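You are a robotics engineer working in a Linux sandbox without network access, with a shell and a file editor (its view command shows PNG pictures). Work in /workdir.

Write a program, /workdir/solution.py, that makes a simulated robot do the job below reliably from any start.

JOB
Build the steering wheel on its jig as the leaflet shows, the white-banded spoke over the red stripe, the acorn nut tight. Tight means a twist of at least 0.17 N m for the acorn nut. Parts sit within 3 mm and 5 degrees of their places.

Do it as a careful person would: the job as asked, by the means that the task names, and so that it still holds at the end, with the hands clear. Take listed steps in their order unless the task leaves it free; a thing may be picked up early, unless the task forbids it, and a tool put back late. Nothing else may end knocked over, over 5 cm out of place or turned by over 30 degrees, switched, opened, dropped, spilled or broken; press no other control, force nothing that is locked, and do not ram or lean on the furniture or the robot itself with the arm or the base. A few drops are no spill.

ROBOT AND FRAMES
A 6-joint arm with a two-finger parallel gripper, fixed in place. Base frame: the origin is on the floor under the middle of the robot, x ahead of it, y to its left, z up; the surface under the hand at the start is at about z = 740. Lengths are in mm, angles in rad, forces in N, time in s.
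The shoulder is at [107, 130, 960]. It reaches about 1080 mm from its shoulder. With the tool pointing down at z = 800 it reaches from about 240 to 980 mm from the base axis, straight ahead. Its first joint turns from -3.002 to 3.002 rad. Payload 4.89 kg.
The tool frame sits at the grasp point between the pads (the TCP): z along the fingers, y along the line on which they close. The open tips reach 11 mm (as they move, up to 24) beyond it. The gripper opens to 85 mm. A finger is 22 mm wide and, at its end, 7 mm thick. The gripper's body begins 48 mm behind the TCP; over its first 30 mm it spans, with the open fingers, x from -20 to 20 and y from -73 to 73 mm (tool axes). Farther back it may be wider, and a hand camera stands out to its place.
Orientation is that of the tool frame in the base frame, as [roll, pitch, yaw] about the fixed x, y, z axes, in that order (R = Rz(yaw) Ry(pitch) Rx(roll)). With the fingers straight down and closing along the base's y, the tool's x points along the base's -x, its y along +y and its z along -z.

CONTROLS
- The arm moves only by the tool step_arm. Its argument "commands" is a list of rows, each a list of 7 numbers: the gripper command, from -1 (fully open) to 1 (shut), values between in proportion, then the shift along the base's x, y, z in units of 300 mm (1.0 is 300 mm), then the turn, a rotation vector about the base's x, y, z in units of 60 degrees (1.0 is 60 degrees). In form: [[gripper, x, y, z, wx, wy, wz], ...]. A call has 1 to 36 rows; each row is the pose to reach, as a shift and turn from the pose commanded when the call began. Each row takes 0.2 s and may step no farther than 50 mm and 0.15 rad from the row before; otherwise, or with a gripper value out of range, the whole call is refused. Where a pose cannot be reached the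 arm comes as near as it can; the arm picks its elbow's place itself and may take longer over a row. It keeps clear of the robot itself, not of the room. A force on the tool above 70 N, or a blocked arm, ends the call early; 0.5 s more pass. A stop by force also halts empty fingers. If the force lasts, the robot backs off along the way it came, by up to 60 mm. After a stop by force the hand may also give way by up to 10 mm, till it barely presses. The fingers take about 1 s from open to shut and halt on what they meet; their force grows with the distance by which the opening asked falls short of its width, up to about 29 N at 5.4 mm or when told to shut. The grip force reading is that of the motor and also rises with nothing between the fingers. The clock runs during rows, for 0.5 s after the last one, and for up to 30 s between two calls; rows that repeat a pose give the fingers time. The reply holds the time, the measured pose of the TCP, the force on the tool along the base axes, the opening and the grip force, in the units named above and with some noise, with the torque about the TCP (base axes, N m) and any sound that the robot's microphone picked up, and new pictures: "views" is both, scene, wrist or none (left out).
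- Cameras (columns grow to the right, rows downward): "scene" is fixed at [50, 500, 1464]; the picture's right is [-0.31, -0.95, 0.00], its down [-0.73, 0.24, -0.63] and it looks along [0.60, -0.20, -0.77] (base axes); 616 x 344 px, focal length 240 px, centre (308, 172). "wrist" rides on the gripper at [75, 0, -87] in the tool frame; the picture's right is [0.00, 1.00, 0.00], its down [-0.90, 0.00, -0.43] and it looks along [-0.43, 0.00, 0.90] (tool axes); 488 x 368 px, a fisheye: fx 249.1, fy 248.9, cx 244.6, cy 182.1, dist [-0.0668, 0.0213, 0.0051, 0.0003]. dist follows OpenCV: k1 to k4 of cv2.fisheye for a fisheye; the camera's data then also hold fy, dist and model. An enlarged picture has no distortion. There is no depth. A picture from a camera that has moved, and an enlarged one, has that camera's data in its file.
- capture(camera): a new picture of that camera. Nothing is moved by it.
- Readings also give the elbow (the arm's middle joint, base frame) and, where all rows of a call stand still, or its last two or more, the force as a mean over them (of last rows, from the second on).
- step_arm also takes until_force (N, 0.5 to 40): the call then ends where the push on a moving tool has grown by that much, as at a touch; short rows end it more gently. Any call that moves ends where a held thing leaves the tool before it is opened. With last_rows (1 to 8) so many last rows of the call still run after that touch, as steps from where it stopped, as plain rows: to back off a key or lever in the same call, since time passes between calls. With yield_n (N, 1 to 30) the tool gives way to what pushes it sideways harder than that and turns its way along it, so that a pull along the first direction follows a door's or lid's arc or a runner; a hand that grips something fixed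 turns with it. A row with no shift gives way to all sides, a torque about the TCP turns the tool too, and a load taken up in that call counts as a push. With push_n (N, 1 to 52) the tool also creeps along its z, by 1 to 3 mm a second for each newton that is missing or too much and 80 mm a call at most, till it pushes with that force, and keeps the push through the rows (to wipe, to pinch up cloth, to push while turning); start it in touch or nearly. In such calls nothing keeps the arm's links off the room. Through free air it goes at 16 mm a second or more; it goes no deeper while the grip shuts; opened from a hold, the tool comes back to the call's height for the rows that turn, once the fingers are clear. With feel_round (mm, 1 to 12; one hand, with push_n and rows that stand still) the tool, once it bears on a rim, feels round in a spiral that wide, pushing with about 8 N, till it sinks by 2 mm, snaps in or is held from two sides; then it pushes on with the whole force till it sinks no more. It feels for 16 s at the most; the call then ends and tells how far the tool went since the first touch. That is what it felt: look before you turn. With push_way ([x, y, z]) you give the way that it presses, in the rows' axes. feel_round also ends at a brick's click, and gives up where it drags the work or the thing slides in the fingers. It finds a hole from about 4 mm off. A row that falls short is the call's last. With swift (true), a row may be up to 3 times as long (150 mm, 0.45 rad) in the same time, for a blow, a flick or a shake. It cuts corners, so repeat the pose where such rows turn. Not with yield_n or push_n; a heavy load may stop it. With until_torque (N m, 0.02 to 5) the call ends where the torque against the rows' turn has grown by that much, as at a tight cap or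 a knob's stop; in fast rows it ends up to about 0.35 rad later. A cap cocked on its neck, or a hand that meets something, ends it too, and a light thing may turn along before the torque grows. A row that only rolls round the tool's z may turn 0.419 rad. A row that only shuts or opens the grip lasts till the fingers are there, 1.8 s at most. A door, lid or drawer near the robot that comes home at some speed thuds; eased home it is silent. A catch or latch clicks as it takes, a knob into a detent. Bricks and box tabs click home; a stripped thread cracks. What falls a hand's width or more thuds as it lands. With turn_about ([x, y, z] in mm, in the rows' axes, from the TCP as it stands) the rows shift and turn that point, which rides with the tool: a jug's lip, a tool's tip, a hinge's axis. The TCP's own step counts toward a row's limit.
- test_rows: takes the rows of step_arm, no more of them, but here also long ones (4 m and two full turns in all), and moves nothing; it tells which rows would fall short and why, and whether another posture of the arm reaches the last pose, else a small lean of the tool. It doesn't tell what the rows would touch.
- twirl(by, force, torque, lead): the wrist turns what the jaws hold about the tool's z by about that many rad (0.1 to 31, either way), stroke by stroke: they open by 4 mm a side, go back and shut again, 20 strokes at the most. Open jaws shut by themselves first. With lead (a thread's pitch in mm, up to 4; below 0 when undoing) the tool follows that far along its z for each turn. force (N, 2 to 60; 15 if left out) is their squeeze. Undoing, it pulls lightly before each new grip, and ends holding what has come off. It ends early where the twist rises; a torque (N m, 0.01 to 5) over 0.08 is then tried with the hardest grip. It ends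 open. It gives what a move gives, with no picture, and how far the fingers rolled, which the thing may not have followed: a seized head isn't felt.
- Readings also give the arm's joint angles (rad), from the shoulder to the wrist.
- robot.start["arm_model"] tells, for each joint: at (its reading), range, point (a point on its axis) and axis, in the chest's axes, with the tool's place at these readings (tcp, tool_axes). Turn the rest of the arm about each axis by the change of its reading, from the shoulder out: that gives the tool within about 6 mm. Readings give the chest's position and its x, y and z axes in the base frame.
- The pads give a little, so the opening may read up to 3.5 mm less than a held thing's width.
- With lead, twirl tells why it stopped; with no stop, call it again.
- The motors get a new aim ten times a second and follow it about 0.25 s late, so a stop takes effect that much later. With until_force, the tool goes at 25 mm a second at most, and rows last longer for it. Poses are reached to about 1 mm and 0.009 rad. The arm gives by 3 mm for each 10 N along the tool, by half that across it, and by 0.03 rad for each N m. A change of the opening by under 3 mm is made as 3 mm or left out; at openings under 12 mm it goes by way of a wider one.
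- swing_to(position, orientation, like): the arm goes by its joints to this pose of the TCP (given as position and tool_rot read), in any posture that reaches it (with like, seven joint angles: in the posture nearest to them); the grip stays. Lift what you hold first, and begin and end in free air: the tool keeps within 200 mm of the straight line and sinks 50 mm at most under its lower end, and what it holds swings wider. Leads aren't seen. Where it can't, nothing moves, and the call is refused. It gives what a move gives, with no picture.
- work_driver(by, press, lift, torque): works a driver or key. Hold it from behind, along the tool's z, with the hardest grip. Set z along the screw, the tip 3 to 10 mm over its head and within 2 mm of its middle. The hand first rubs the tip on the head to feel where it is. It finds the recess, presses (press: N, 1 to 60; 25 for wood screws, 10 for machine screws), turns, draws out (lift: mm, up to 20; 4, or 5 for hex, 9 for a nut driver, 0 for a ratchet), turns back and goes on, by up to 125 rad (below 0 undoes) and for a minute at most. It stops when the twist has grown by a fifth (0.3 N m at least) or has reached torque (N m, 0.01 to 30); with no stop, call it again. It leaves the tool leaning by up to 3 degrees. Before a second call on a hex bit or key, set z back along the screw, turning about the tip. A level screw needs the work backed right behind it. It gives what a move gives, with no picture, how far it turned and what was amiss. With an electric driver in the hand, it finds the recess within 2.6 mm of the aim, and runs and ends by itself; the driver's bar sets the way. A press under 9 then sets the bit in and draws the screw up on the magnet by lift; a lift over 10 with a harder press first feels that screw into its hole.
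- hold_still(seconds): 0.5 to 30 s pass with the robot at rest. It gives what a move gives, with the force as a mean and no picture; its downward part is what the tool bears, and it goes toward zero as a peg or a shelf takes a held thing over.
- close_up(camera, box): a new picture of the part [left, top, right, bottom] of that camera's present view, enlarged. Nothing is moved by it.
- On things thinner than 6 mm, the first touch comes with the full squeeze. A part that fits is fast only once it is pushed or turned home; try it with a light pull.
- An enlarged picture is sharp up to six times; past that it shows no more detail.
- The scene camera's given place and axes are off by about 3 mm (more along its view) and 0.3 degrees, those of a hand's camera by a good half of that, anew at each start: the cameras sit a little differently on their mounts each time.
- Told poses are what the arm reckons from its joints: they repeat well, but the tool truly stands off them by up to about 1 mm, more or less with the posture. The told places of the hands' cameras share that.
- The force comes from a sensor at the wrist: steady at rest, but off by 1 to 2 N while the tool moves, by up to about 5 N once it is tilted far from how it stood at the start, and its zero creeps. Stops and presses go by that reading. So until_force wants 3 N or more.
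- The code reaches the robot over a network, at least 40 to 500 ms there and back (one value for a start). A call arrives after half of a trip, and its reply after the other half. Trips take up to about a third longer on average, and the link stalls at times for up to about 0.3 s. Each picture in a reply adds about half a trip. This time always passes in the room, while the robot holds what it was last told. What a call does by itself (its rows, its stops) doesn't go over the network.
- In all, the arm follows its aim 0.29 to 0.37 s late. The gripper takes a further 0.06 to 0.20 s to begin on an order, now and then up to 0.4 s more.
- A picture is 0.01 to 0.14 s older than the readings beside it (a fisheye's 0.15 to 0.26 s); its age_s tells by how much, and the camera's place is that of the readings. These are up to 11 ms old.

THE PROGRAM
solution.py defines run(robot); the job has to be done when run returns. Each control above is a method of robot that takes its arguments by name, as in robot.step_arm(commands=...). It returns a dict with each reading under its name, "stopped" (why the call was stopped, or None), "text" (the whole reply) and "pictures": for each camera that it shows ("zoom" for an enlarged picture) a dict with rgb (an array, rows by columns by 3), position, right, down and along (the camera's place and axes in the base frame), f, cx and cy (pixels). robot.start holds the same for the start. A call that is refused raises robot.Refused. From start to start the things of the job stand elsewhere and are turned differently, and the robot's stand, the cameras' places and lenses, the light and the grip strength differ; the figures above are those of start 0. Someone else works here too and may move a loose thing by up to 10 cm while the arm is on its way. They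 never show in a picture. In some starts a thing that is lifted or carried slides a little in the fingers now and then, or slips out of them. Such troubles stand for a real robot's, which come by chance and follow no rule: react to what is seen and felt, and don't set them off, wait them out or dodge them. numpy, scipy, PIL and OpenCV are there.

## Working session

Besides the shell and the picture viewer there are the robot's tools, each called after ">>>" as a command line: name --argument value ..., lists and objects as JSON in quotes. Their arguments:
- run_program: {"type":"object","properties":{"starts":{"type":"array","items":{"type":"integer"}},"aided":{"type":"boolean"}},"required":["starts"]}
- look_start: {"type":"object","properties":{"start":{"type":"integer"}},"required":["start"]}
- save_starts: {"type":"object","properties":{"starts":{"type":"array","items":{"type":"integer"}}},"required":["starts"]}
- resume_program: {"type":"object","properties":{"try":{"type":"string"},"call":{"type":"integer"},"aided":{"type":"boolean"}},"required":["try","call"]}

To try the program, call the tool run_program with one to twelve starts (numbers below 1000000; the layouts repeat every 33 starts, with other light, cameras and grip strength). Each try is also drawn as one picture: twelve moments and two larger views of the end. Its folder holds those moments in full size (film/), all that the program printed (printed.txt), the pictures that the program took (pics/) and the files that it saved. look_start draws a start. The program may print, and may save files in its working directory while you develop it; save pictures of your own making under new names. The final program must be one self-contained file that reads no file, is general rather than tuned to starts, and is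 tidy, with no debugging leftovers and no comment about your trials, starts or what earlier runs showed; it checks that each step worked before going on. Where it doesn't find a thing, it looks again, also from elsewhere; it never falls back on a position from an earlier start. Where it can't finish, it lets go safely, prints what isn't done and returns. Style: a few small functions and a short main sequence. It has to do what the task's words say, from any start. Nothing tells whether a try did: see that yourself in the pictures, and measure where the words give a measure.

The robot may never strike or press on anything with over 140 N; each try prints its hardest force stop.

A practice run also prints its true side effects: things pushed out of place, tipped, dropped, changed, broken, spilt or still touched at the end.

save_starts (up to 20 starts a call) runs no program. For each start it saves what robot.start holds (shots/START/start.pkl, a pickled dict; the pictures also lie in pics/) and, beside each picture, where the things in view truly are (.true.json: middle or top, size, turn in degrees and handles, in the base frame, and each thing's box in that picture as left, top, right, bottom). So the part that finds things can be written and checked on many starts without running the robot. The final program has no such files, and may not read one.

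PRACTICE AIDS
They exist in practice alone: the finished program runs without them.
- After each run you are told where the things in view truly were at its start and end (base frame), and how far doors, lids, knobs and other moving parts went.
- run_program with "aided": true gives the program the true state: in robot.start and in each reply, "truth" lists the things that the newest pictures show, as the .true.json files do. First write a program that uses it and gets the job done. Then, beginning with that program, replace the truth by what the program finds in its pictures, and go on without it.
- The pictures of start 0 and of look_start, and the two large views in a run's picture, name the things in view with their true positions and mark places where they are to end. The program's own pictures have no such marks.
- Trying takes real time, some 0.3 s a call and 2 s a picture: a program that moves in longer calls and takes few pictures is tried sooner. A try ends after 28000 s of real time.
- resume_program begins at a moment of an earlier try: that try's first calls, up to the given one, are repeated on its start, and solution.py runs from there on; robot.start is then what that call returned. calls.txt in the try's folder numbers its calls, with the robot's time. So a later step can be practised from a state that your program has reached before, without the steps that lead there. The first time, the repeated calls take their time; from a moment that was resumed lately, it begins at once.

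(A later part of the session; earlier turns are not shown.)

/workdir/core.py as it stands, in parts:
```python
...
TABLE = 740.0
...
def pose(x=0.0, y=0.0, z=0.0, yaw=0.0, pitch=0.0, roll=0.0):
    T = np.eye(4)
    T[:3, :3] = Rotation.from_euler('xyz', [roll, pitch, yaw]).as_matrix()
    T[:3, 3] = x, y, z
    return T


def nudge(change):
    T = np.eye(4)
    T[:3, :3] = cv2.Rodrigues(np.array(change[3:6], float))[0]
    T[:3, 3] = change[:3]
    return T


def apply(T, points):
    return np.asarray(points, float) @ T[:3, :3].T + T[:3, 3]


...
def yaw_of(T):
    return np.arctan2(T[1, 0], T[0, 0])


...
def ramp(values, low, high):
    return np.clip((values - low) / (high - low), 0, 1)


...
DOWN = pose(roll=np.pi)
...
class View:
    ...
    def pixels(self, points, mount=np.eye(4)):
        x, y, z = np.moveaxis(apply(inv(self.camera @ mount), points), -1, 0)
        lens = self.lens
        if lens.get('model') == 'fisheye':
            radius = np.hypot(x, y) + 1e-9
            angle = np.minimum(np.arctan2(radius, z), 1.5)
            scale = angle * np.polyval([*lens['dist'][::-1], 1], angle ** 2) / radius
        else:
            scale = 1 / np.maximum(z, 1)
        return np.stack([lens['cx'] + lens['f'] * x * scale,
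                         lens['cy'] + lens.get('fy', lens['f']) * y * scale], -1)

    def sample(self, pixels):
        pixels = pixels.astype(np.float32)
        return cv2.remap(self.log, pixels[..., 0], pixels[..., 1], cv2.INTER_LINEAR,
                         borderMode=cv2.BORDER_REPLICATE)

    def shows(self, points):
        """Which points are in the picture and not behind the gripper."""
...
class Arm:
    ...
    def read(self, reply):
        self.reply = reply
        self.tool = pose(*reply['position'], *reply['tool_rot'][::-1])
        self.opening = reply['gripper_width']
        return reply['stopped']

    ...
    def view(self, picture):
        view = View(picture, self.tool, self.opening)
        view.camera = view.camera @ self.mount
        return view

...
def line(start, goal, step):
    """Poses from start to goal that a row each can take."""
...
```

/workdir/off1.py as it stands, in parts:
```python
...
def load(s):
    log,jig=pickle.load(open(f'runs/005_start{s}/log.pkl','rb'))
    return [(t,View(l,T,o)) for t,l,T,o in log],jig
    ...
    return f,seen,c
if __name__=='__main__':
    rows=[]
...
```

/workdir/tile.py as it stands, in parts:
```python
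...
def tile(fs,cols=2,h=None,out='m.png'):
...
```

View /workdir/m.png

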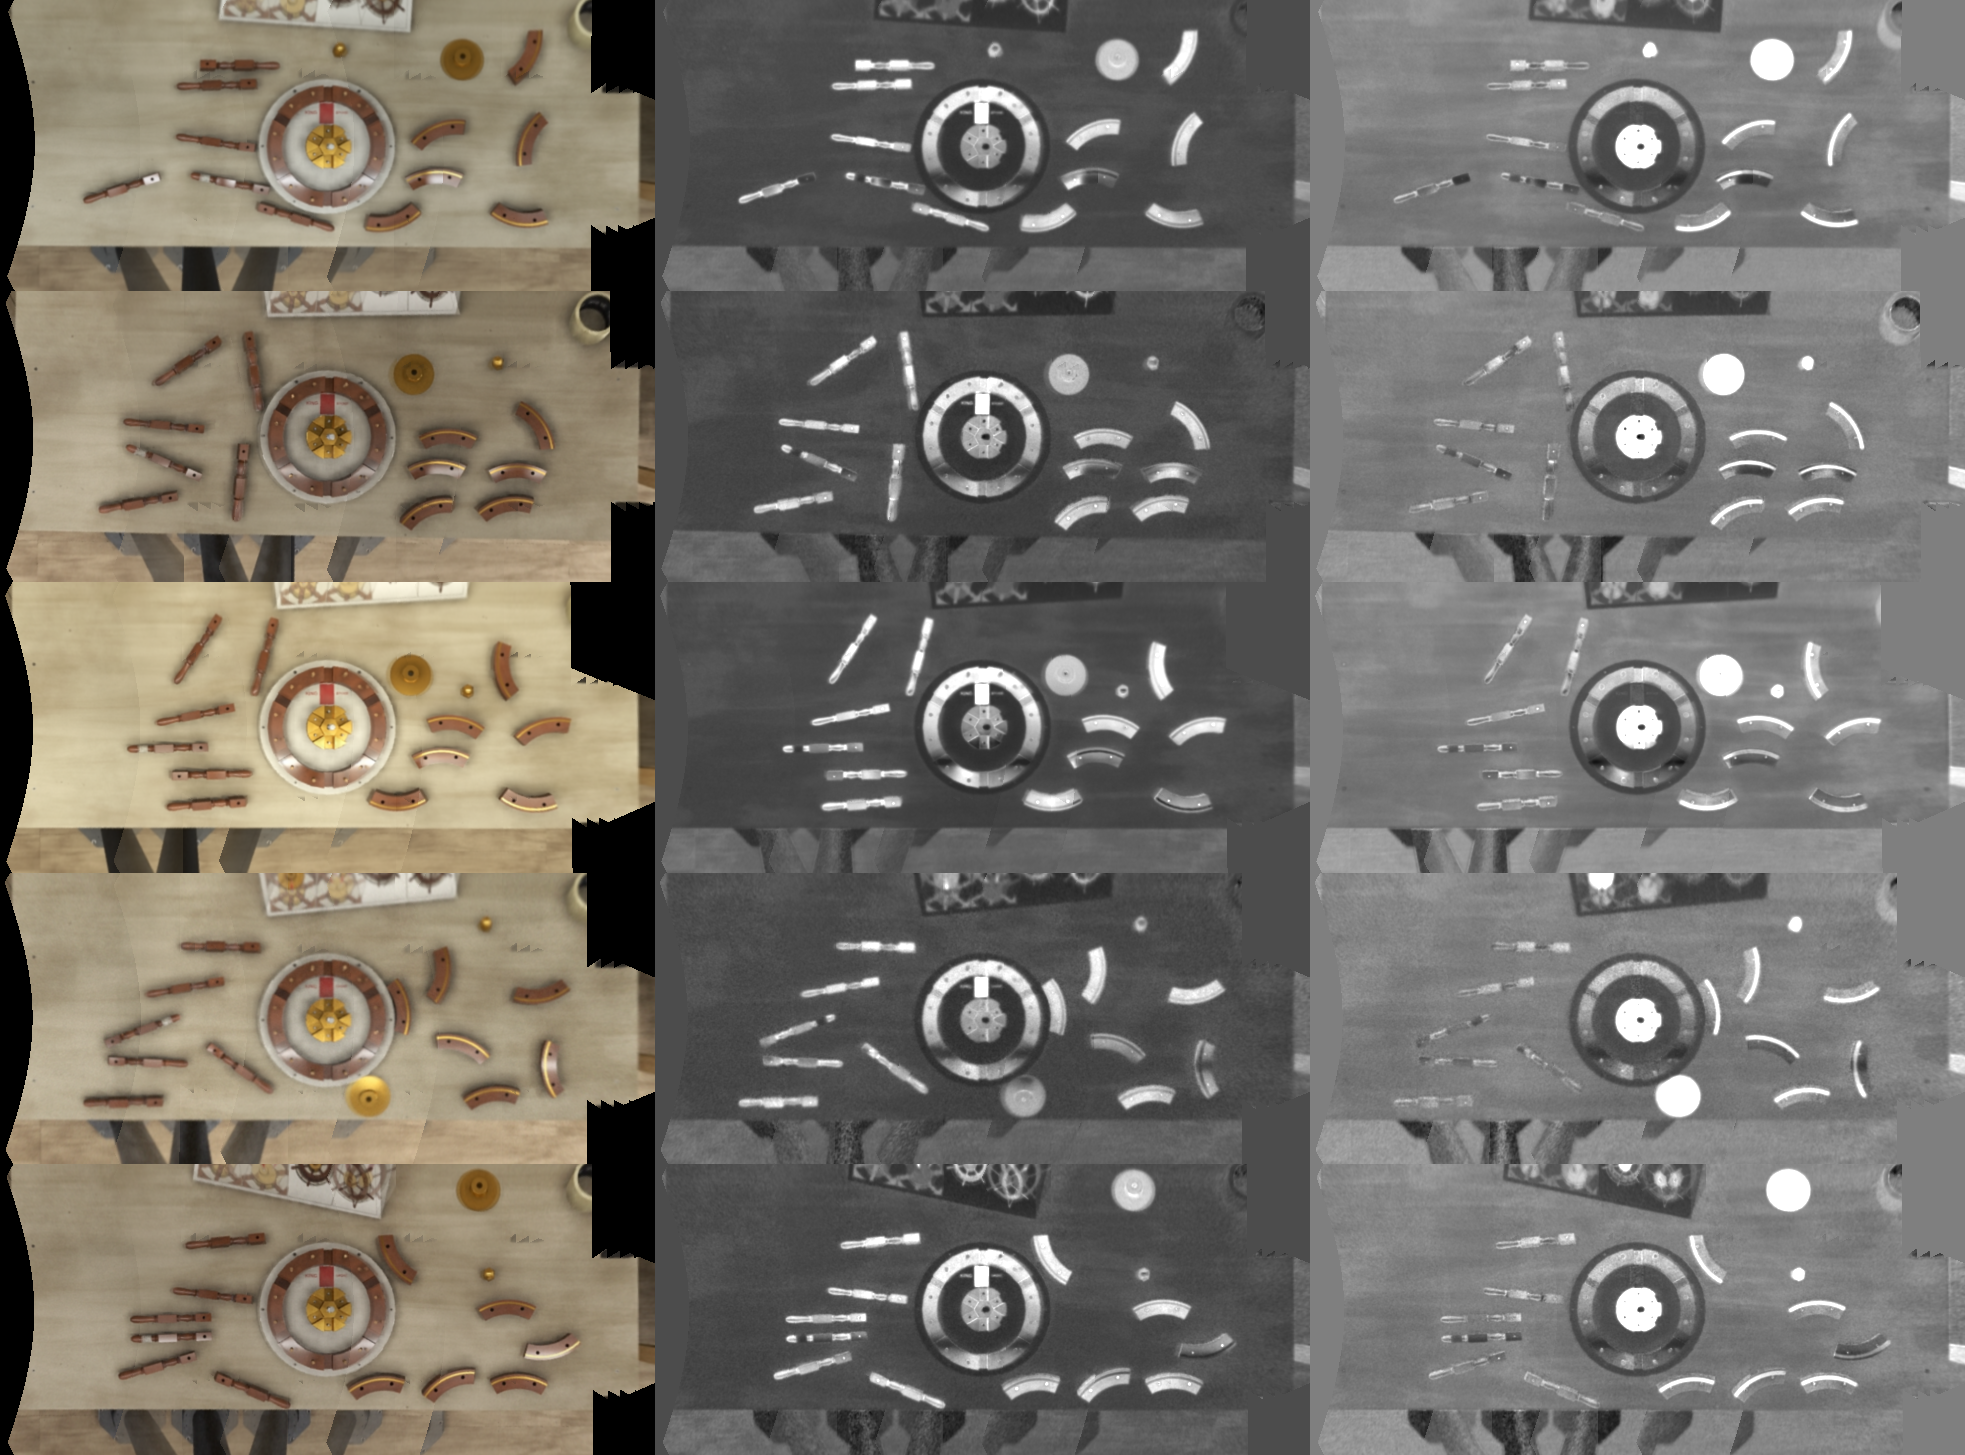

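```bash
cd /workdir; cat > edges.py <<'E'


# ---------------------------------------------------------------- edge models and their fit

def arc(radius, first, last, count=25, centre=(0.0, 0.0)):
    angles = np.radians(np.linspace(first, last, count))
    return centre + radius * np.column_stack([np.cos(angles), np.sin(angles)])


def box(x0, x1, half):
    return np.array([[x0, -half], [x1, -half], [x1, half], [x0, half], [x0, -half]], float)


def edge(path, z, spacing=1.5, foot=False):
    """Rows of point, tangent and the way from which the edge shows, along an anticlockwise path."""
    path = np.asarray(path, float)
    run = np.r_[0, np.cumsum(np.linalg.norm(np.diff(path, axis=0), axis=1))]
    count = max(2, int(run[-1] / spacing))
    along = (np.arange(count) + 0.5) * run[-1] / count

    def at(s):
        return np.column_stack([np.interp(s, run, path[:, 0]), np.interp(s, run, path[:, 1]), np.full(count, z)])

    tangent = at(along + 0.2) - at(along - 0.2)
    tangent /= np.linalg.norm(tangent, axis=1)[:, None]
    facing = np.cross(tangent, [0, 0, 1]) if foot else np.tile([0, 0, 1.0], (count, 1))
    return np.hstack([at(along), tangent, facing])


def circle(radius, z, centre=(0.0, 0.0), spacing=0.7, foot=False):
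    return edge(arc(radius, 0, 360, 73, centre), z, spacing, foot)


def sixfold(edges):
    return np.vstack([(edges.reshape(-1, 3) @ pose(yaw=k * np.pi / 3)[:3, :3].T).reshape(-1, 9) for k in range(6)])


def nearest_edges(view, pixels, normals, reach):
    """How far along its normal each pixel lies from a colour edge, and that edge's strength."""
    steps = np.arange(-np.ceil(reach.max()) - 1, np.ceil(reach.max()) + 1.1, 0.5)
    across = pixels[:, None] + steps[:, None] * normals[:, None]
    tangents = (normals[:, ::-1] * [1, -1])[:, None]
    profile = sum(view.sample(across + shift * tangents) for shift in (-1.2, 0, 1.2)) / 3
    slope = np.linalg.norm(profile[:, 2:] - profile[:, :-2], axis=-1)
    before, here, after, steps = slope[:, :-2], slope[:, 1:-1], slope[:, 2:], steps[2:-2]
    nearness = np.maximum(0, 1 - (steps / (reach[:, None] + 0.5)) ** 2)
    worth = np.sqrt(here) * nearness * (here >= before) * (here >= after)
    best = np.arange(len(pixels)), worth.argmax(1)
    bend = np.maximum(2 * here[best] - before[best] - after[best], 1e-6)
    offset = steps[best[1]] + np.clip(0.25 * (after[best] - before[best]) / bend, -0.3, 0.3)
    return offset, here[best] * (worth[best] > 0)


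def match(view, edges, T, mount, reach):
    """Pairs the model's visible edge points with edges in the picture; misfits are in mm."""
    points = apply(T, edges[:, :3])
    sight = view.camera[:3, 3] - points
    distance = np.linalg.norm(sight, axis=1)
    seen = view.shows(points) & ((edges[:, 6:] @ T[:3, :3].T * sight).sum(1) > 0.1 * distance)
    if seen.sum() < 10:
        return None
    pixels = view.pixels(points[seen], mount)
    tangents = view.pixels(apply(T, edges[seen, :3] + 0.1 * edges[seen, 3:6]), mount) - pixels
    normals = tangents[:, ::-1] * [1, -1] / np.linalg.norm(tangents, axis=1)[:, None]
    size = np.linalg.norm(view.pixels(points[seen] + view.camera[:3, 0], mount) - pixels, axis=1)
    offset, strength = nearest_edges(view, pixels, normals, np.maximum(reach * size, 1.2))
    found = pixels + offset[:, None] * normals

    def misfit(T, mount):
        return ((view.pixels(apply(T, edges[seen, :3]), mount) - found) * normals).sum(1) / size

    return misfit, ramp(strength, 0.015, 0.07), 1 / size


def fit(views, edges, guess, doubt, reaches=(3, 2, 1.4, 1, 0.7, 0.5, 0.5)):
    """The pose that lays the edges on the pictures, the camera's misplacement, and the share of edges met.

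    doubt holds how far each of the pose's six numbers may be off, then those of the camera, if it is to be fitted.
    """
    doubt = np.array(doubt, float)
    change = np.zeros(len(doubt))

    def unpack(values):
        return guess @ nudge(values[:6]), nudge(values[6:]) if len(values) > 6 else np.eye(4)

    share = 0.0
    for reach in reaches:
        pairs = [pair for pair in (match(view, edges, *unpack(change), reach) for view in views) if pair]
        if not pairs:
            return guess, np.eye(4), 0.0
        trust, grain = (np.concatenate([pair[k] for pair in pairs]) for k in (1, 2))

        def misfits(values):
            T, mount = unpack(values)
            return np.concatenate([pair[0](T, mount) for pair in pairs])

        error = misfits(change)
        slopes = np.column_stack([(misfits(change + step) - error) * 1e3 for step in np.diag(doubt) / 1e3])
        scale = np.maximum(0.35 * reach, 0.4 * grain)
        step = np.zeros(len(doubt))
        for _ in range(4):
            weight = trust / (1 + ((error + slopes @ step) / scale) ** 2) / (3 * scale) ** 2
            step = -np.linalg.solve(slopes.T * weight @ slopes + np.eye(len(doubt)),
                                    slopes.T * weight @ error + change / doubt)
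        change += step * doubt
        share = np.mean(trust * (np.abs(error + slopes @ step) < np.maximum(0.35, 0.8 * grain)))
    return *unpack(change), share
E
cat > off2.py <<'E'
import sys,pickle
exec(open('core.py').read()+open('edges.py').read())
from off1 import load,S
def draw(view,edges,T,mount=np.eye(4),k=2):
    im=cv2.resize(view.rgb[:,:,::-1],None,fx=k,fy=k,interpolation=cv2.INTER_CUBIC)
    P=apply(T,edges[:,:3]); s=view.camera[:3,3]-P
    seen=view.shows(P)&((edges[:,6:]@T[:3,:3].T*s).sum(1)>0.1*np.linalg.norm(s,axis=1))
    for u in (view.pixels(P[seen],mount)+0.5)*k-0.5: cv2.circle(im,(int(u[0]*16),int(u[1]*16)),10,(0,255,0),-1,cv2.LINE_AA,4)
    return im
G={'pin':sixfold(circle(2.5,35,(33,0))),'pintop':sixfold(circle(1.5,36,(33,0))),
 'stud':circle(5.5,64),
 'dowel':sixfold(np.vstack([circle(3.5,40,arc(114,17,-17,2)[k],1) for k in (0,1)])),
 'hex':edge(arc(17/np.cos(np.pi/6),30,390,7),38),
 'stripe':np.vstack([edge([[56,y],[88,y]],12) for y in(-15,15)]),
 'notch':sixfold(np.vstack([edge([[100,y],[127,y]],29,2) for y in(-10,10)])),
 'wedge':sixfold(np.vstack([edge([[22,y],[44,y]],36.5,2) for y in(-10,10)])),
 'hubrim':sixfold(edge(arc(47,16,44),37,2)),
 'rim':sixfold(np.vstack([edge(arc(98,7,53,5),29,3),edge(arc(130,6,54,5),29,3)])),
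}
if __name__=='__main__':
  E=np.vstack([G[k] for k in ('pin','pintop','dowel','notch','stripe','stud')])
  for s in S:
    V,jig=load(s); vs=[v for t,v in V if t in('hub','all')]
    T,m,sh=fit(vs,E,jig,[5,5,.5,.002,.002,.05,1.5,1.5,1.5,.004,.004,.004],(4,3,2.5,2,1.4,1,.7,.5,.5))
    out=f'{s} {T[:3,3].round(1)} {np.degrees(yaw_of(T)):.2f} m {m[:3,3].round(1)} {np.degrees(cv2.Rodrigues(m[:3,:3])[0].ravel()).round(2)} sh {sh:.2f} |'
    for v in vs: v.camera=v.camera@m
    for k in G:
        t,_,h=fit(vs,G[k],T,[1,1,5,1e-5,1e-5,.003],(1,.7,.5,.5)); out+=f' {k} {t[2,3]-T[2,3]:.1f}/{h:.2f}'
    print(out)
    if s==3: cv2.imwrite('m.png',np.vstack([np.hstack([draw(v,np.vstack(list(G.values())),T) for v in vs[i:i+2]]) for i in (0,2)]))
E
time python3 off2.py
```

```text
1 [617.8 261.9 740. ] 44.74 m [ 1.1 -0.9 -0.4] [-0.12  0.18  0.07] sh 0.72 | pin -1.0/0.65 pintop -0.8/0.91 stud 0.7/0.73 dowel 0.3/0.93 hex -1.9/0.69 stripe 4.9/0.64 notch -2.8/0.68 wedge 0.3/0.83 hubrim -0.0/0.86 rim -0.0/0.93
2 [546.3 330.4 739.8] 44.86 m [ 1.   0.6 -1.3] [-0.01 -0.13 -0.08] sh 0.36 | pin -1.7/0.42 pintop -1.7/0.40 stud 2.7/0.30 dowel 0.1/0.44 hex -3.4/0.36 stripe 5.0/0.46 notch -2.4/0.40 wedge 0.6/0.47 hubrim -1.5/0.44 rim -0.6/0.43
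3 [509.8 298.5 739.5] 44.92 m [-1.2  0.4 -4.4] [-0.15  0.08  0.05] sh 0.73 | pin -1.0/0.73 pintop -0.8/0.85 stud 2.1/0.77 dowel 0.3/0.92 hex -2.1/0.81 stripe 2.7/0.53 notch -2.8/0.72 wedge -1.0/0.80 hubrim -0.1/0.89 rim 0.4/0.92
4 [650.7 157.1 739.9] 45.19 m [-0.4  0.8 -0. ] [-0.18 -0.02 -0.01] sh 0.72 | pin -1.1/0.67 pintop -1.0/0.91 stud 1.0/0.71 dowel 0.3/0.94 hex -2.3/0.80 stripe 7.3/0.62 notch -3.0/0.68 wedge -1.2/0.87 hubrim 0.1/0.88 rim 0.1/0.95
5 [546.7 266.9 739.9] 45.12 m [-0.4  0.5 -0.4] [-0.15  0.06  0.04] sh 0.40 | pin -0.8/0.43 pintop -0.6/0.43 stud 1.4/0.38 dowel 0.2/0.41 hex -2.6/0.42 stripe 4.4/0.41 notch -1.4/0.47 wedge -0.5/0.54 hubrim -0.6/0.48 rim 0.1/0.47
7 [617.  192.  739.8] 45.10 m [ 1.2 -0.4 -2.7] [-0.19  0.27  0.11] sh 0.65 | pin -1.3/0.71 pintop -0.6/0.71 stud 2.7/0.57 dowel 0.3/0.90 hex -2.2/0.71 stripe 6.2/0.66 notch -3.8/0.63 wedge -1.7/0.71 hubrim -0.8/0.84 rim -0.3/0.85
8 [580.5 157.4 739.7] 45.08 m [ 0.5  0.5 -3.2] [-0.15 -0.04 -0.03] sh 0.75 | pin -0.9/0.69 pintop -0.8/0.94 stud 1.7/0.69 dowel 0.3/0.95 hex -2.1/0.85 stripe 7.6/0.62 notch -2.7/0.65 wedge -0.7/0.92 hubrim 0.2/0.90 rim 0.3/0.96
12 [652.6 369.8 739.6] 44.93 m [-1.2  0.7 -3.6] [-0.02  0.04  0.04] sh 0.74 | pin -0.7/0.67 pintop -0.7/0.92 stud 1.1/0.70 dowel 0.2/0.96 hex -1.7/0.77 stripe 6.9/0.58 notch -2.7/0.72 wedge 1.7/0.83 hubrim -0.6/0.84 rim 0.2/0.96
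13 [617.  332.8 739.9] 45.20 m [ 0.6 -0.7 -1.1] [-0.34  0.05  0.02] sh 0.76 | pin -0.9/0.74 pintop -0.9/0.92 stud 0.8/0.74 dowel 0.2/0.96 hex -2.1/0.76 stripe 1.9/0.53 notch -2.8/0.73 wedge 1.9/0.91 hubrim -0.2/0.90 rim 0.3/0.96
14 [652.8 297.2 739.8] 44.93 m [-0.7  1.7 -1.4] [-0.08  0.02  0.04] sh 0.76 | pin -1.0/0.74 pintop -0.8/0.93 stud 1.1/0.71 dowel 0.3/0.94 hex -2.0/0.80 stripe 3.0/0.52 notch -2.5/0.75 wedge 1.7/0.90 hubrim 0.0/0.89 rim 0.3/0.95
17 [579.2 156.8 739.9] 45.36 m [ 0.4 -0.  -1.1] [-0.36  0.18  0.08] sh 0.71 | pin -1.1/0.68 pintop -0.7/0.87 stud 2.6/0.70 dowel 0.3/0.97 hex -1.9/0.78 stripe 6.5/0.57 notch -3.1/0.69 wedge 1.8/0.86 hubrim -0.2/0.90 rim 0.2/0.95
18 [616.6 332.7 740. ] 44.88 m [-1.  -0.5 -0.4] [-0.15 -0.09 -0.04] sh 0.74 | pin -1.0/0.74 pintop -0.8/0.84 stud 2.2/0.74 dowel 0.3/0.93 hex -1.9/0.81 stripe 6.6/0.59 notch -2.9/0.67 wedge -0.6/0.78 hubrim -0.1/0.89 rim 0.3/0.95
real	0m3.456s
user	0m3.581s
sys	0m0.076s
```

View /workdir/m.png

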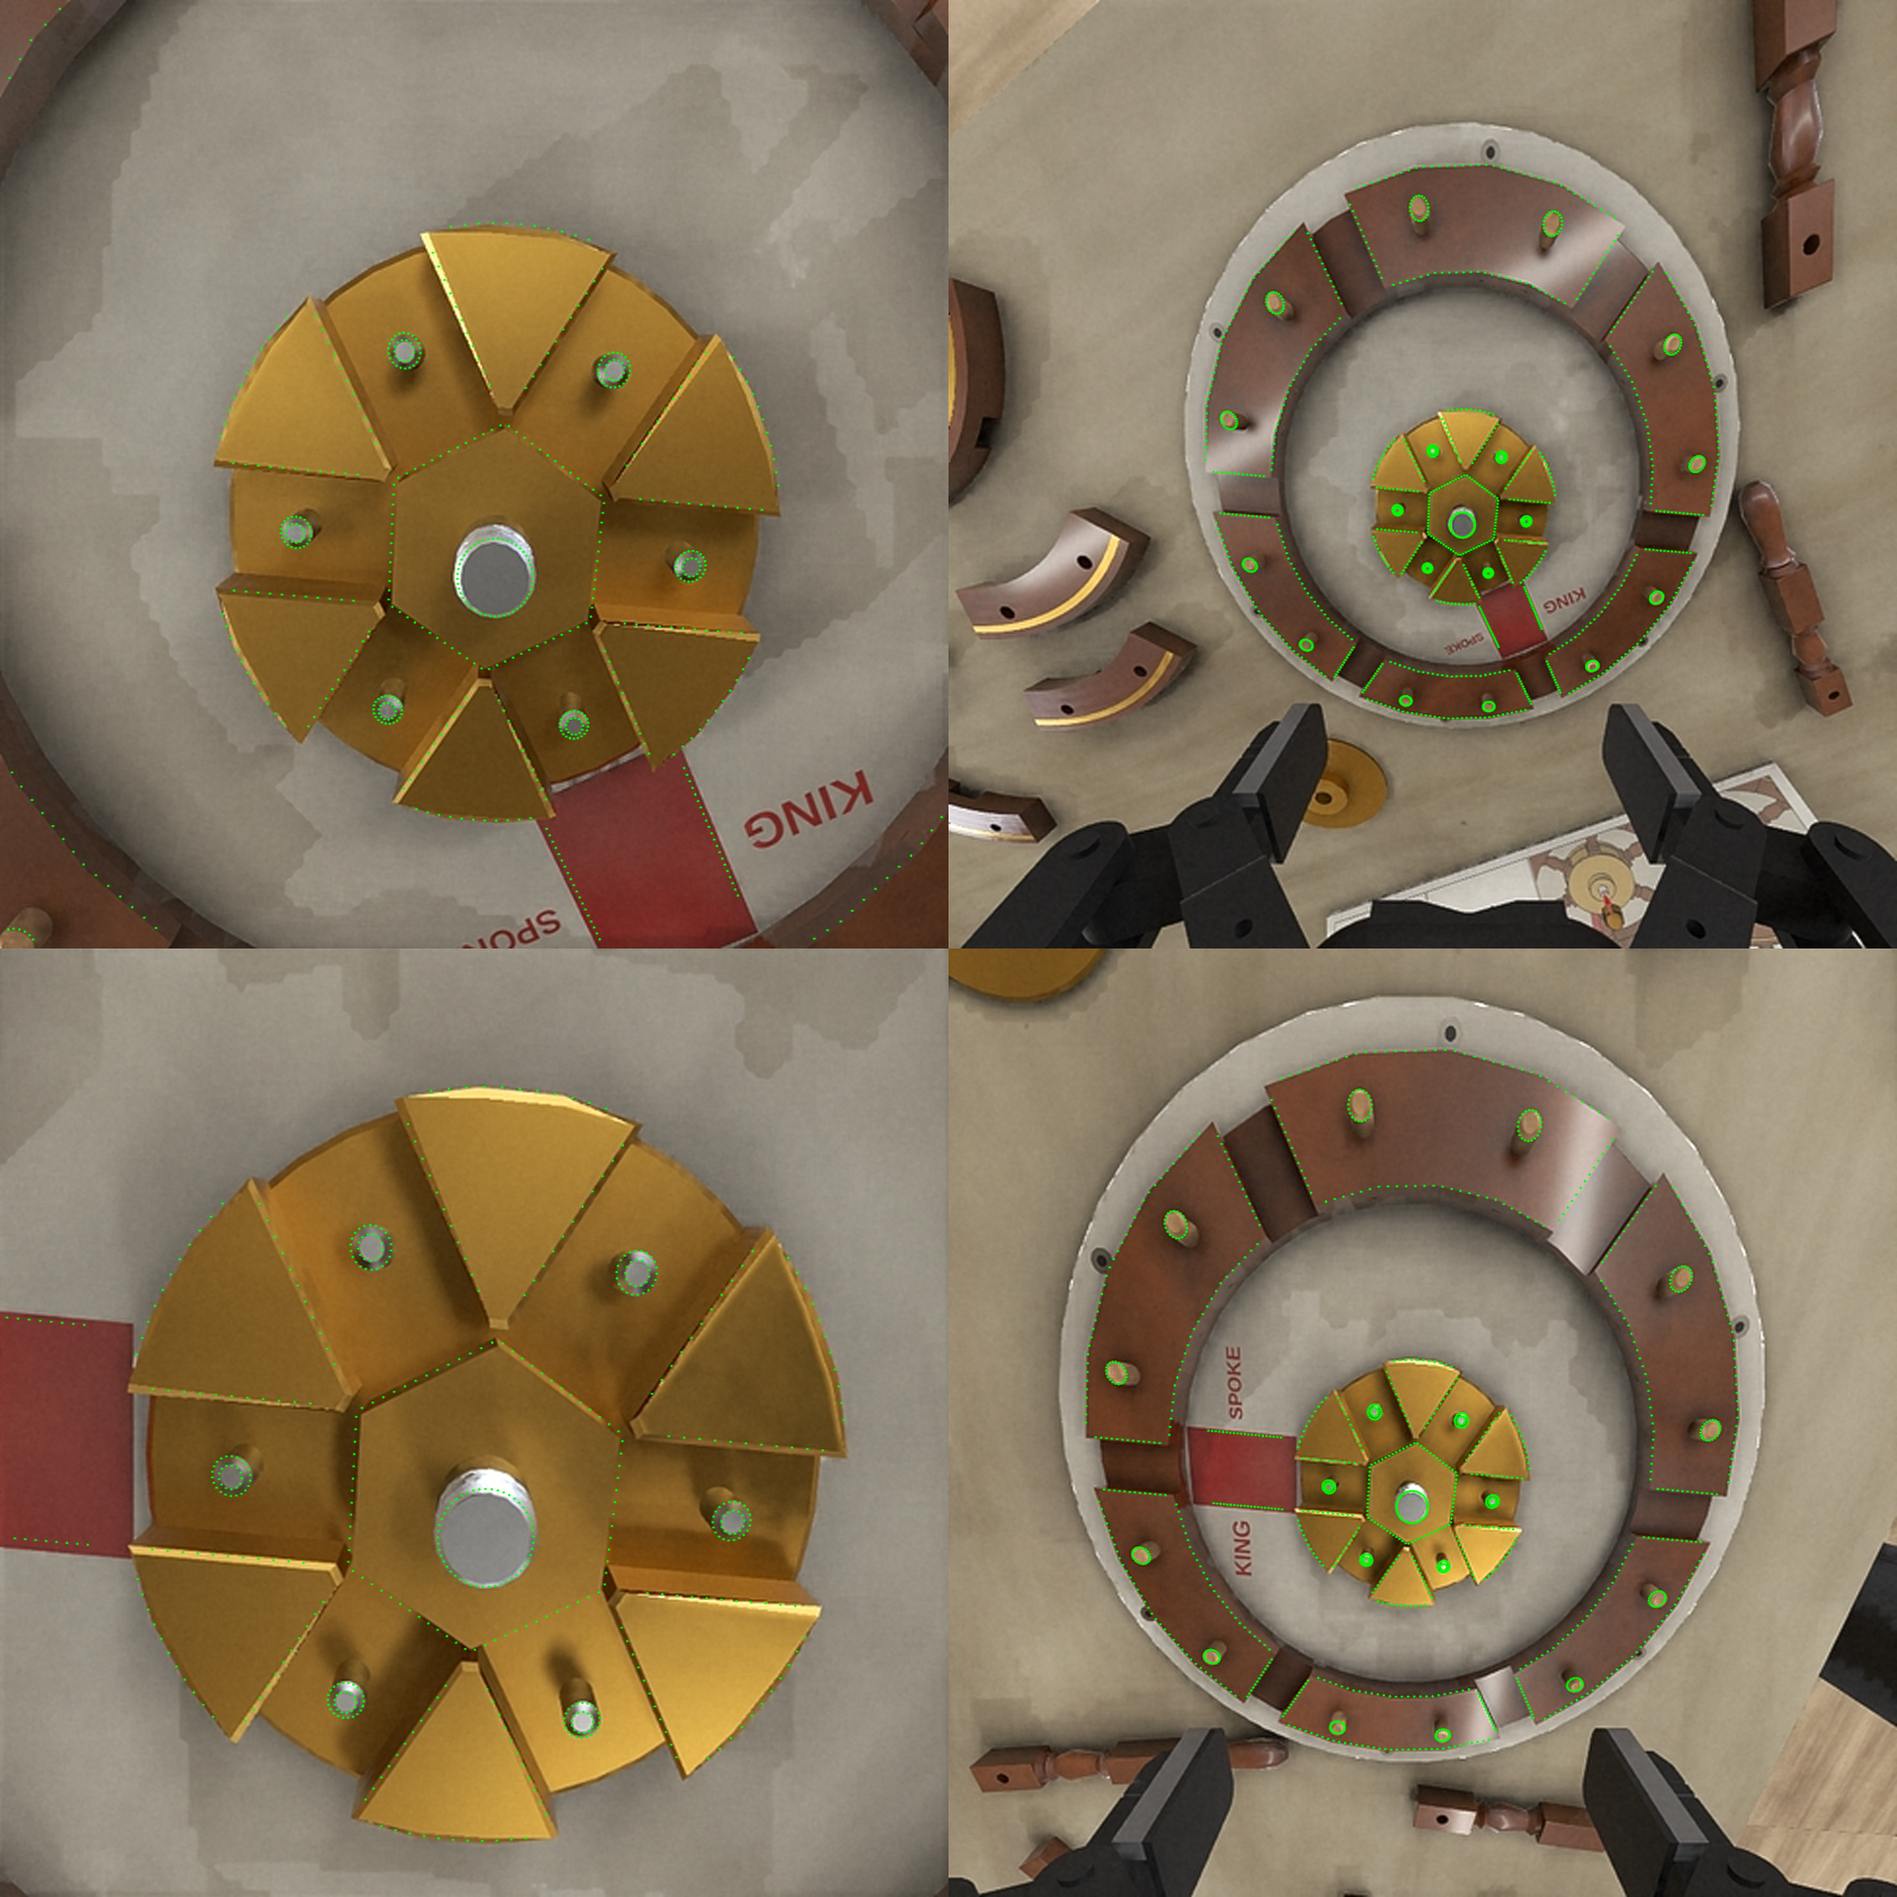

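```bash
cd /workdir; cat > off3.py <<'E'
from off2 import *
G['stud']=circle(6,63)
G['pin']=sixfold(circle(2.5,34,(33,0)));G['pintop']=sixfold(circle(1.5,35,(33,0)))
G['stripe']=np.vstack([edge([[56,y],[88,y]],12) for y in(-15.7,15.7)])
E=np.vstack([G[k] for k in ('pin','pintop','dowel','rim','hubrim')])
EC=np.vstack([G[k] for k in ('dowel','rim','hubrim','stripe')])
ms=[]
for s in S:
    V,jig=load(s); vs=[v for t,v in V if t in('hub','all')]
    T,_,sh0=fit([v for t,v in V if t=='jig'],EC,jig,[5,5,.5,.002,.002,.05],(8,6,4,3,2))
    T,m,sh=fit(vs,E,T,[5,5,.3,.002,.002,.05,1.5,1.5,2.5,.004,.004,.004],(3,2.5,2,1.4,1,.7,.5,.5))
    ms.append(np.r_[m[:3,3],np.degrees(cv2.Rodrigues(m[:3,:3])[0].ravel())])
    out=f'{s} {T[:3,3].round(1)} {np.degrees(yaw_of(T)):.2f} m {ms[-1].round(2)} sh {sh0:.2f} {sh:.2f} |'
    for t,v in V: v.camera=v.camera@m
    for tag in ('top','jig','all'):
        t,_,h=fit([v for t,v in V if t==tag],np.vstack([G['dowel'],G['rim']]),T,[3,3,5,1e-5,1e-5,.01],(2,1,.7,.5,.5)); out+=f' {tag} {(t-T)[:3,3].round(1)}'
    for v in vs[::2]:
        t,_,h=fit([v],np.vstack([G['pin'],G['pintop']]),T,[3,3,1e-3,1e-5,1e-5,.01],(1,.7,.5,.5)); out+=f' {(t-T)[:2,3].round(2)}'
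    print(out)
print(np.mean(ms,0).round(2),np.std(ms,0).round(2))
E
time python3 off3.py
```

```text
1 [617.8 261.9 740. ] 44.74 m [ 1.13 -0.91 -0.47 -0.11  0.17  0.07] sh 0.27 0.87 | top [ 0.3 -1.  -1.2] jig [ 0.1  0.  -0.5] all [0. 0. 0.] [-0.03  0.02] [-0.07  0.04] [0.07 0.01]
2 [546.  329.3 738.4] 44.82 m [-0.79 -0.96 -0.94 -0.14  0.02  0.02] sh 0.44 0.41 | top [ 0.1 -1.2 -1.3] jig [ 0.  -0.2 -0.3] all [ 0.  -0.   0.1] [-0.02  0.11] [-0.16  0.11] [0.21 0.1 ]
3 [509.7 298.5 736.3] 44.91 m [-1.24 -0.23 -0.92  0.1   0.08  0.07] sh 0.71 0.88 | top [-0.2 -0.7 -1. ] jig [ 0.2 -0.1 -0.4] all [-0. -0.  0.] [0.1  0.02] [-0.09 -0.05] [0.02 0.09]
4 [650.7 157.  738.4] 45.20 m [-0.93  0.42  1.57 -0.08  0.11  0.03] sh 0.52 0.88 | top [-0.  -0.5 -1.1] jig [ 0.1  0.  -0.5] all [ 0. -0.  0.] [0.17 0.06] [-0.09 -0.05] [-0.01  0.1 ]
5 [546.4 264.3 739.6] 45.09 m [-2.05 -0.7  -0.53 -0.13 -0.13 -0.03] sh 0.41 0.88 | top [ 0.1 -0.6 -1.1] jig [ 0.1  0.1 -0.4] all [ 0. -0.  0.] [-0.07  0.06] [-0.01  0.04] [ 0.06 -0.04]
7 [617.  192.1 740.4] 45.12 m [ 1.61  0.54 -3.2  -0.    0.17  0.05] sh 0.31 0.82 | top [ 0.3 -0.6 -0.8] jig [ 0.2  0.  -0.4] all [ 0. -0.  0.] [0.01 0.11] [-0.05  0.03] [0.06 0.01]
8 [580.5 157.5 737.1] 45.10 m [ 0.13 -0.4  -0.5  -0.04  0.05  0.  ] sh 0.77 0.90 | top [-0.1 -0.3 -0.7] jig [ 0.1  0.  -0.4] all [ 0. -0.  0.] [-0.01 -0.01] [-0.05  0.05] [0.08 0.  ]
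12 [652.6 369.9 736.6] 44.93 m [-1.86 -1.11 -0.87 -0.12  0.19  0.12] sh 0.78 0.88 | top [ 0.  -0.3 -0.9] jig [ 0.   0.  -0.4] all [-0.  0.  0.] [0.04 0.09] [-0.03 -0.05] [0.03 0.01]
13 [617.  332.8 738.6] 45.20 m [ 0.53 -1.09  0.37 -0.26  0.06  0.03] sh 0.54 0.90 | top [-0.1 -0.7 -0.9] jig [ 0.1 -0.  -0.4] all [ 0. -0.  0.] [ 0.04 -0.03] [-0.15  0.01] [0.11 0.07]
14 [652.8 297.2 737.4] 44.93 m [-1.4   1.11  1.29  0.11  0.16  0.11] sh 0.56 0.91 | top [ 0.1 -0.7 -1. ] jig [ 0.  -0.  -0.5] all [ 0. -0.  0.] [0.03 0.04] [-0.06 -0.03] [0.02 0.07]
17 [579.1 156.7 738.1] 45.36 m [ 0.24 -0.52  0.73 -0.26  0.21  0.1 ] sh 0.35 0.88 | top [-0.2 -0.8 -1.1] jig [ 0.  -0.  -0.5] all [ 0. -0.  0.] [0.02 0.12] [-0.    0.04] [ 0.02 -0.03]
18 [616.6 332.7 739.6] 44.87 m [-1.41 -0.34  0.26 -0.01 -0.01  0.03] sh 0.60 0.88 | top [-1.  -1.9 -1. ] jig [-0.   0.  -0.4] all [ 0. -0.  0.] [0.02 0.13] [ 0.01 -0.02] [-0.02 -0.  ]
[-0.5  -0.35 -0.27 -0.08  0.09  0.05] [1.15 0.68 1.21 0.11 0.09 0.04]
real	0m3.264s
user	0m3.383s
sys	0m0.084s
```

```bash
cd /workdir; cat >> edges.py <<'E'


def search(view, edges, guess, *spans):
    """The best of many poses round the guess; spans list the values to try for each of the six numbers."""
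    blurred = cv2.GaussianBlur(view.log, (0, 0), 0.8)
    slopes = [cv2.Sobel(blurred, cv2.CV_32F, *order, scale=1 / 8) for order in ((1, 0), (0, 1))]
    edges = edges[::max(1, len(edges) // 300)]
    changes = np.stack(np.meshgrid(*spans), -1).reshape(-1, 6)
    poses = np.array([guess @ nudge(change) for change in changes])
    turned = edges.reshape(-1, 3, 3) @ poses[:, None, :3, :3].swapaxes(-1, -2)
    points = turned[:, :, 0] + poses[:, None, :3, 3]
    seen = view.shows(points) & ((turned[:, :, 2] * (view.camera[:3, 3] - points)).sum(-1) > 0)
    pixels = view.pixels(points)
    tangents = view.pixels(points + 0.1 * turned[:, :, 1]) - pixels
    tangents /= np.linalg.norm(tangents, axis=-1, keepdims=True) + 1e-9
    across, down = (cv2.remap(slope, pixels.astype(np.float32), None, cv2.INTER_LINEAR) for slope in slopes)
    strength = np.linalg.norm(across * tangents[..., 1:] - down * tangents[..., :1], axis=-1)
    scores = (np.tanh(strength / 0.08) * seen).sum(1) / np.maximum(seen.sum(1), 0.4 * len(edges))
    return poses[scores.argmax()], scores.max()


def span(half, step):
    return np.arange(-half, half + 1e-9, step)
E
cat > off3.py <<'E'
from off2 import *
G['stud']=circle(6,63)
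G['pin']=sixfold(circle(2.5,34,(33,0)));G['pintop']=sixfold(circle(1.5,35,(33,0)))
E=np.vstack([G[k] for k in ('pin','pintop','dowel','rim','hubrim')])
ms=[];ds=[]
import time
for s in S:
    V,jig=load(s); vs=[v for t,v in V if t in('hub','all')]
    t0=time.time()
    T,sh0=search(V[1][1],E,jig,span(9,1.5),span(9,1.5),0,0,0,span(0.04,0.02))
    t0=time.time()-t0
    T,m,sh=fit(vs,E,T,[5,5,.05,.002,.002,.05,1.5,1.5,2.5,.004,.004,.004],(3,3,2.5,2,1.4,1,.7,.5,.5))
    ms.append(np.r_[m[:3,3],np.degrees(cv2.Rodrigues(m[:3,:3])[0].ravel())])
    out=f'{s} {T[:3,3].round(1)} {np.degrees(yaw_of(T)):.2f} m {ms[-1].round(2)} sh {sh0:.2f} {sh:.2f} {t0:.1f}s|'
    for t,v in V: v.camera=v.camera@m
    for tag in ('jig','hub','all'):
        _,m2,h=fit([v for t,v in V if t==tag],E,T,[1e-3,1e-3,1e-3,1e-6,1e-6,1e-6,1e-3,1e-3,3,.01,.01,1e-6],(2,1,.7,.5,.5)); out+=f' {tag} {m2[2,3]:.1f} {(249*cv2.Rodrigues(m2[:3,:3])[0].ravel()[:2]).round(2)}'
    print(out)
print(np.mean(ms,0).round(2),np.std(ms,0).round(2))
E
time python3 off3.py
```

```text
1 [617.8 261.9 740. ] 44.74 m [ 1.12 -0.93 -0.44 -0.11  0.18  0.06] sh 0.95 0.87 0.1s| jig -0.4 [-0.39  0.38] hub -0.1 [ 0.02 -0.04] all -0.0 [-0.06  0.04]
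2 [546.1 329.2 740. ] 44.82 m [-0.88 -0.5  -2.4  -0.2   0.02  0.03] sh 0.92 0.42 0.1s| jig -0.4 [-0.34  0.24] hub -0.6 [-0.15 -0.11] all -0.0 [-0.06  0.06]
3 [509.7 298.5 740. ] 44.92 m [-1.24  1.31 -4.24  0.09  0.08  0.07] sh 0.81 0.88 0.1s| jig -0.3 [-0.44  0.3 ] hub -0.3 [-0.07 -0.04] all 0.0 [-0.02  0.05]
4 [650.7 157.  740. ] 45.20 m [-0.92  1.09  0.16 -0.09  0.11  0.03] sh 0.96 0.88 0.1s| jig -0.3 [-0.39  0.33] hub -0.4 [-0.09 -0.04] all 0.0 [-0.03  0.03]
5 [546.4 264.3 740. ] 45.09 m [-2.05 -0.51 -0.88 -0.13 -0.13 -0.03] sh 0.95 0.87 0.1s| jig -0.2 [-0.42  0.26] hub -0.3 [-0.05 -0.04] all 0.0 [-0.03  0.05]
7 [618.5 190.1 740. ] 45.06 m [-0.21  0.98 -2.61 -0.14  0.09  0.05] sh 0.92 0.45 0.1s| jig 0.1 [-0.18  0.42] hub 0.4 [ 0.27 -0.06] all -0.0 [-0.12  0.04]
8 [580.5 157.5 740. ] 45.10 m [ 0.12  0.84 -3.14 -0.04  0.05  0.  ] sh 0.90 0.90 0.1s| jig -0.2 [-0.38  0.38] hub -0.4 [-0.11 -0.02] all 0.0 [-0.02  0.03]
12 [652.6 369.9 740. ] 44.94 m [-1.87  0.34 -4.   -0.12  0.19  0.12] sh 0.87 0.88 0.1s| jig -0.3 [-0.43  0.33] hub -0.3 [-0.04 -0.06] all 0.0 [-0.04  0.07]
13 [617.  332.8 740. ] 45.20 m [ 0.53 -0.52 -0.88 -0.27  0.06  0.03] sh 0.94 0.90 0.1s| jig -0.3 [-0.39  0.33] hub -0.3 [-0.06 -0.05] all 0.0 [-0.04  0.05]
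14 [652.8 297.2 740. ] 44.93 m [-1.4   2.22 -1.06  0.1   0.16  0.11] sh 0.94 0.91 0.1s| jig -0.4 [-0.46  0.32] hub -0.4 [-0.12 -0.04] all 0.0 [0.   0.04]
17 [579.1 156.7 740. ] 45.36 m [ 0.24  0.28 -0.97 -0.26  0.21  0.1 ] sh 0.95 0.88 0.1s| jig -0.3 [-0.36  0.34] hub -0.4 [-0.08 -0.03] all 0.0 [-0.04  0.04]
18 [616.6 332.7 740. ] 44.87 m [-1.41 -0.18 -0.07 -0.01 -0.01  0.03] sh 0.94 0.88 0.1s| jig -0.3 [-0.38  0.31] hub -0.4 [-0.08 -0.04] all 0.0 [-0.03  0.04]
[-0.66  0.37 -1.71 -0.1   0.09  0.05] [0.96 0.9  1.45 0.11 0.09 0.04]
real	0m3.418s
user	0m3.567s
sys	0m0.080s
```

```bash
cd /workdir; python3 - <<'E'
s=open('edges.py').read()
s=s.replace("def fit(views, edges, guess, doubt, reaches=(3, 2, 1.4, 1, 0.7, 0.5, 0.5)):","def fit(views, edges, guess, doubt, reaches=(3, 2, 1.4, 1, 0.7, 0.5, 0.5), hints=None):")
s=s.replace("""if it is to be fitted.
""","""if it is to be fitted.
    hints give a pose for each view at which the first pairing is made.
""")
s=s.replace("""        pairs = [pair for pair in (match(view, edges, *unpack(change), reach) for view in views) if pair]
""","""        pairs = [match(view, edges, *((hints[k], np.eye(4)) if hints else unpack(change)), reach)
                 for k, view in enumerate(views)]
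        pairs, hints = [pair for pair in pairs if pair], None
""")
open('edges.py','w').write(s)
s=open('core.py').read()
s=s.replace("""            scale = angle * np.polyval([*lens['dist'][::-1], 1], angle ** 2) / radius
        else:
            scale = 1 / np.maximum(z, 1)
        return np.stack([lens['cx'] + lens['f'] * x * scale,
                         lens['cy'] + lens.get('fy', lens['f']) * y * scale], -1)""","""            scale, corner = angle * np.polyval([*lens['dist'][::-1], 1], angle ** 2) / radius, 0.5
        else:
            scale, corner = 1 / np.maximum(z, 1), 0.0
        return np.stack([lens['cx'] + lens['f'] * x * scale,
                         lens['cy'] + lens.get('fy', lens['f']) * y * scale], -1) - corner""")
open('core.py','w').write(s)
s=open('off3.py').read()
s=s.replace("""    T,sh0=search(V[1][1],E,jig,span(9,1.5),span(9,1.5),0,0,0,span(0.04,0.02))
""","""    H=[]
    for i in (1,4,7):
        T,sh0=search(V[i][1],E,jig,span(9,1.5),span(9,1.5),span(3,3),0,0,span(0.04,0.02))
        T=fit([V[i][1]],E,T,[3,3,3,.005,.005,.03])[0]; H+=[T,T]
    T=pose(*T[:2,3],TABLE,yaw_of(T))
""").replace("(3,3,2.5,2,1.4,1,.7,.5,.5))","(2,2,1.4,1,.7,.5,.5),H)")
open('off3.py','w').write(s)
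E
python3 off3.py
```

```text
1 [617.8 261.9 740. ] 44.74 m [ 1.13 -0.93 -0.44 -0.11  0.17  0.07] sh 0.94 0.87 0.9s| jig -0.4 [ 0.13 -0.15] hub -0.1 [ 0.03 -0.04] all -0.0 [-0.06  0.04]
2 [546.9 333.1 740. ] 44.85 m [ 2.08  1.11 -1.59 -0.29  0.09  0.02] sh 0.94 0.84 0.8s| jig -0.4 [ 0.07 -0.24] hub -0.2 [ 0.01 -0.04] all -0.0 [-0.07  0.04]
3 [509.7 298.5 740. ] 44.92 m [-1.24  1.31 -4.23  0.09  0.08  0.07] sh 0.94 0.88 0.8s| jig -0.3 [ 0.08 -0.24] hub -0.3 [-0.07 -0.04] all 0.0 [-0.02  0.05]
4 [650.7 157.  740. ] 45.20 m [-0.92  1.08  0.16 -0.09  0.11  0.03] sh 0.94 0.88 0.8s| jig -0.3 [ 0.13 -0.21] hub -0.4 [-0.09 -0.04] all 0.0 [-0.03  0.03]
5 [546.4 264.3 740. ] 45.09 m [-2.04 -0.51 -0.89 -0.13 -0.13 -0.04] sh 0.94 0.87 0.9s| jig -0.2 [ 0.11 -0.27] hub -0.3 [-0.06 -0.04] all 0.0 [-0.03  0.05]
7 [617.  192.1 740. ] 45.13 m [ 1.62  0.37 -2.84 -0.    0.17  0.05] sh 0.93 0.81 0.8s| jig -0.3 [ 0.1  -0.17] hub 0.0 [ 0.07 -0.05] all -0.0 [-0.08  0.05]
8 [580.5 157.5 740. ] 45.10 m [ 0.12  0.84 -3.14 -0.04  0.05  0.  ] sh 0.95 0.90 0.9s| jig -0.2 [ 0.14 -0.16] hub -0.4 [-0.11 -0.02] all 0.0 [-0.02  0.03]
12 [652.6 369.9 740. ] 44.93 m [-1.87  0.34 -4.   -0.12  0.19  0.12] sh 0.95 0.88 0.9s| jig -0.3 [ 0.09 -0.21] hub -0.3 [-0.04 -0.06] all 0.0 [-0.04  0.07]
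13 [617.  332.8 740. ] 45.20 m [ 0.53 -0.52 -0.88 -0.27  0.06  0.03] sh 0.95 0.90 0.9s| jig -0.3 [ 0.13 -0.21] hub -0.4 [-0.06 -0.05] all 0.0 [-0.04  0.05]
14 [652.8 297.2 740. ] 44.93 m [-1.4   2.21 -1.06  0.1   0.16  0.11] sh 0.95 0.91 0.8s| jig -0.3 [ 0.06 -0.21] hub -0.4 [-0.12 -0.04] all 0.0 [0.   0.04]
17 [579.1 156.7 740. ] 45.36 m [ 0.23  0.28 -0.97 -0.26  0.21  0.1 ] sh 0.95 0.88 0.9s| jig -0.3 [ 0.16 -0.2 ] hub -0.4 [-0.08 -0.03] all 0.0 [-0.04  0.04]
18 [616.6 332.7 740. ] 44.87 m [-1.41 -0.18 -0.07 -0.01 -0.01  0.03] sh 0.94 0.88 0.8s| jig -0.3 [ 0.15 -0.23] hub -0.4 [-0.08 -0.04] all 0.0 [-0.03  0.04]
[-0.26  0.45 -1.66 -0.09  0.1   0.05] [1.35 0.87 1.44 0.13 0.09 0.04]
```

```bash
cd /workdir; cat > main_look.py <<'E'
def run(robot):
    arm=Arm(robot)
    cmd=[arm.tool.copy()]
    def go(T,tag,step=35,rest=1,**kw):
        ps=line(cmd[0],T,step); ps+=ps[-1:]*rest
        rows=[[-1.0,*((P-cmd[0])[:3,3]/300).tolist(),*(Rotation.from_matrix(P[:3,:3]@cmd[0][:3,:3].T).as_rotvec()/np.radians(60)).tolist()] for P in ps]
        t=arm.reply['time'];arm.read(robot.step_arm(commands=rows,**kw)); cmd[0]=T
        print(tag,(arm.tool-T)[:3,3].round(1),(1000*Rotation.from_matrix(arm.tool[:3,:3]@T[:3,:3].T).as_rotvec()).round(0),round(arm.reply['time']-t,1))
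    for x,y,yaw in ((650,380,4.0),(500,200,1.0),(560,400,5.0)):
        T=pose(x,y,900,yaw)@DOWN
        go(T,'far'); go(T,'same'); 
        T=pose(z=-30)@T; go(T,'down30')
        for k in range(3): T=pose(x=0.3)@T; go(T,'x+.3')
        for k in range(2): T=T@pose(yaw=0.003); go(T,'yaw')
        for k in range(3): T=pose(z=-6)@T; go(T,'down6',step=2,until_force=8)
E
cat core.py main_look.py > solution.py
```

```text
(no output)
```

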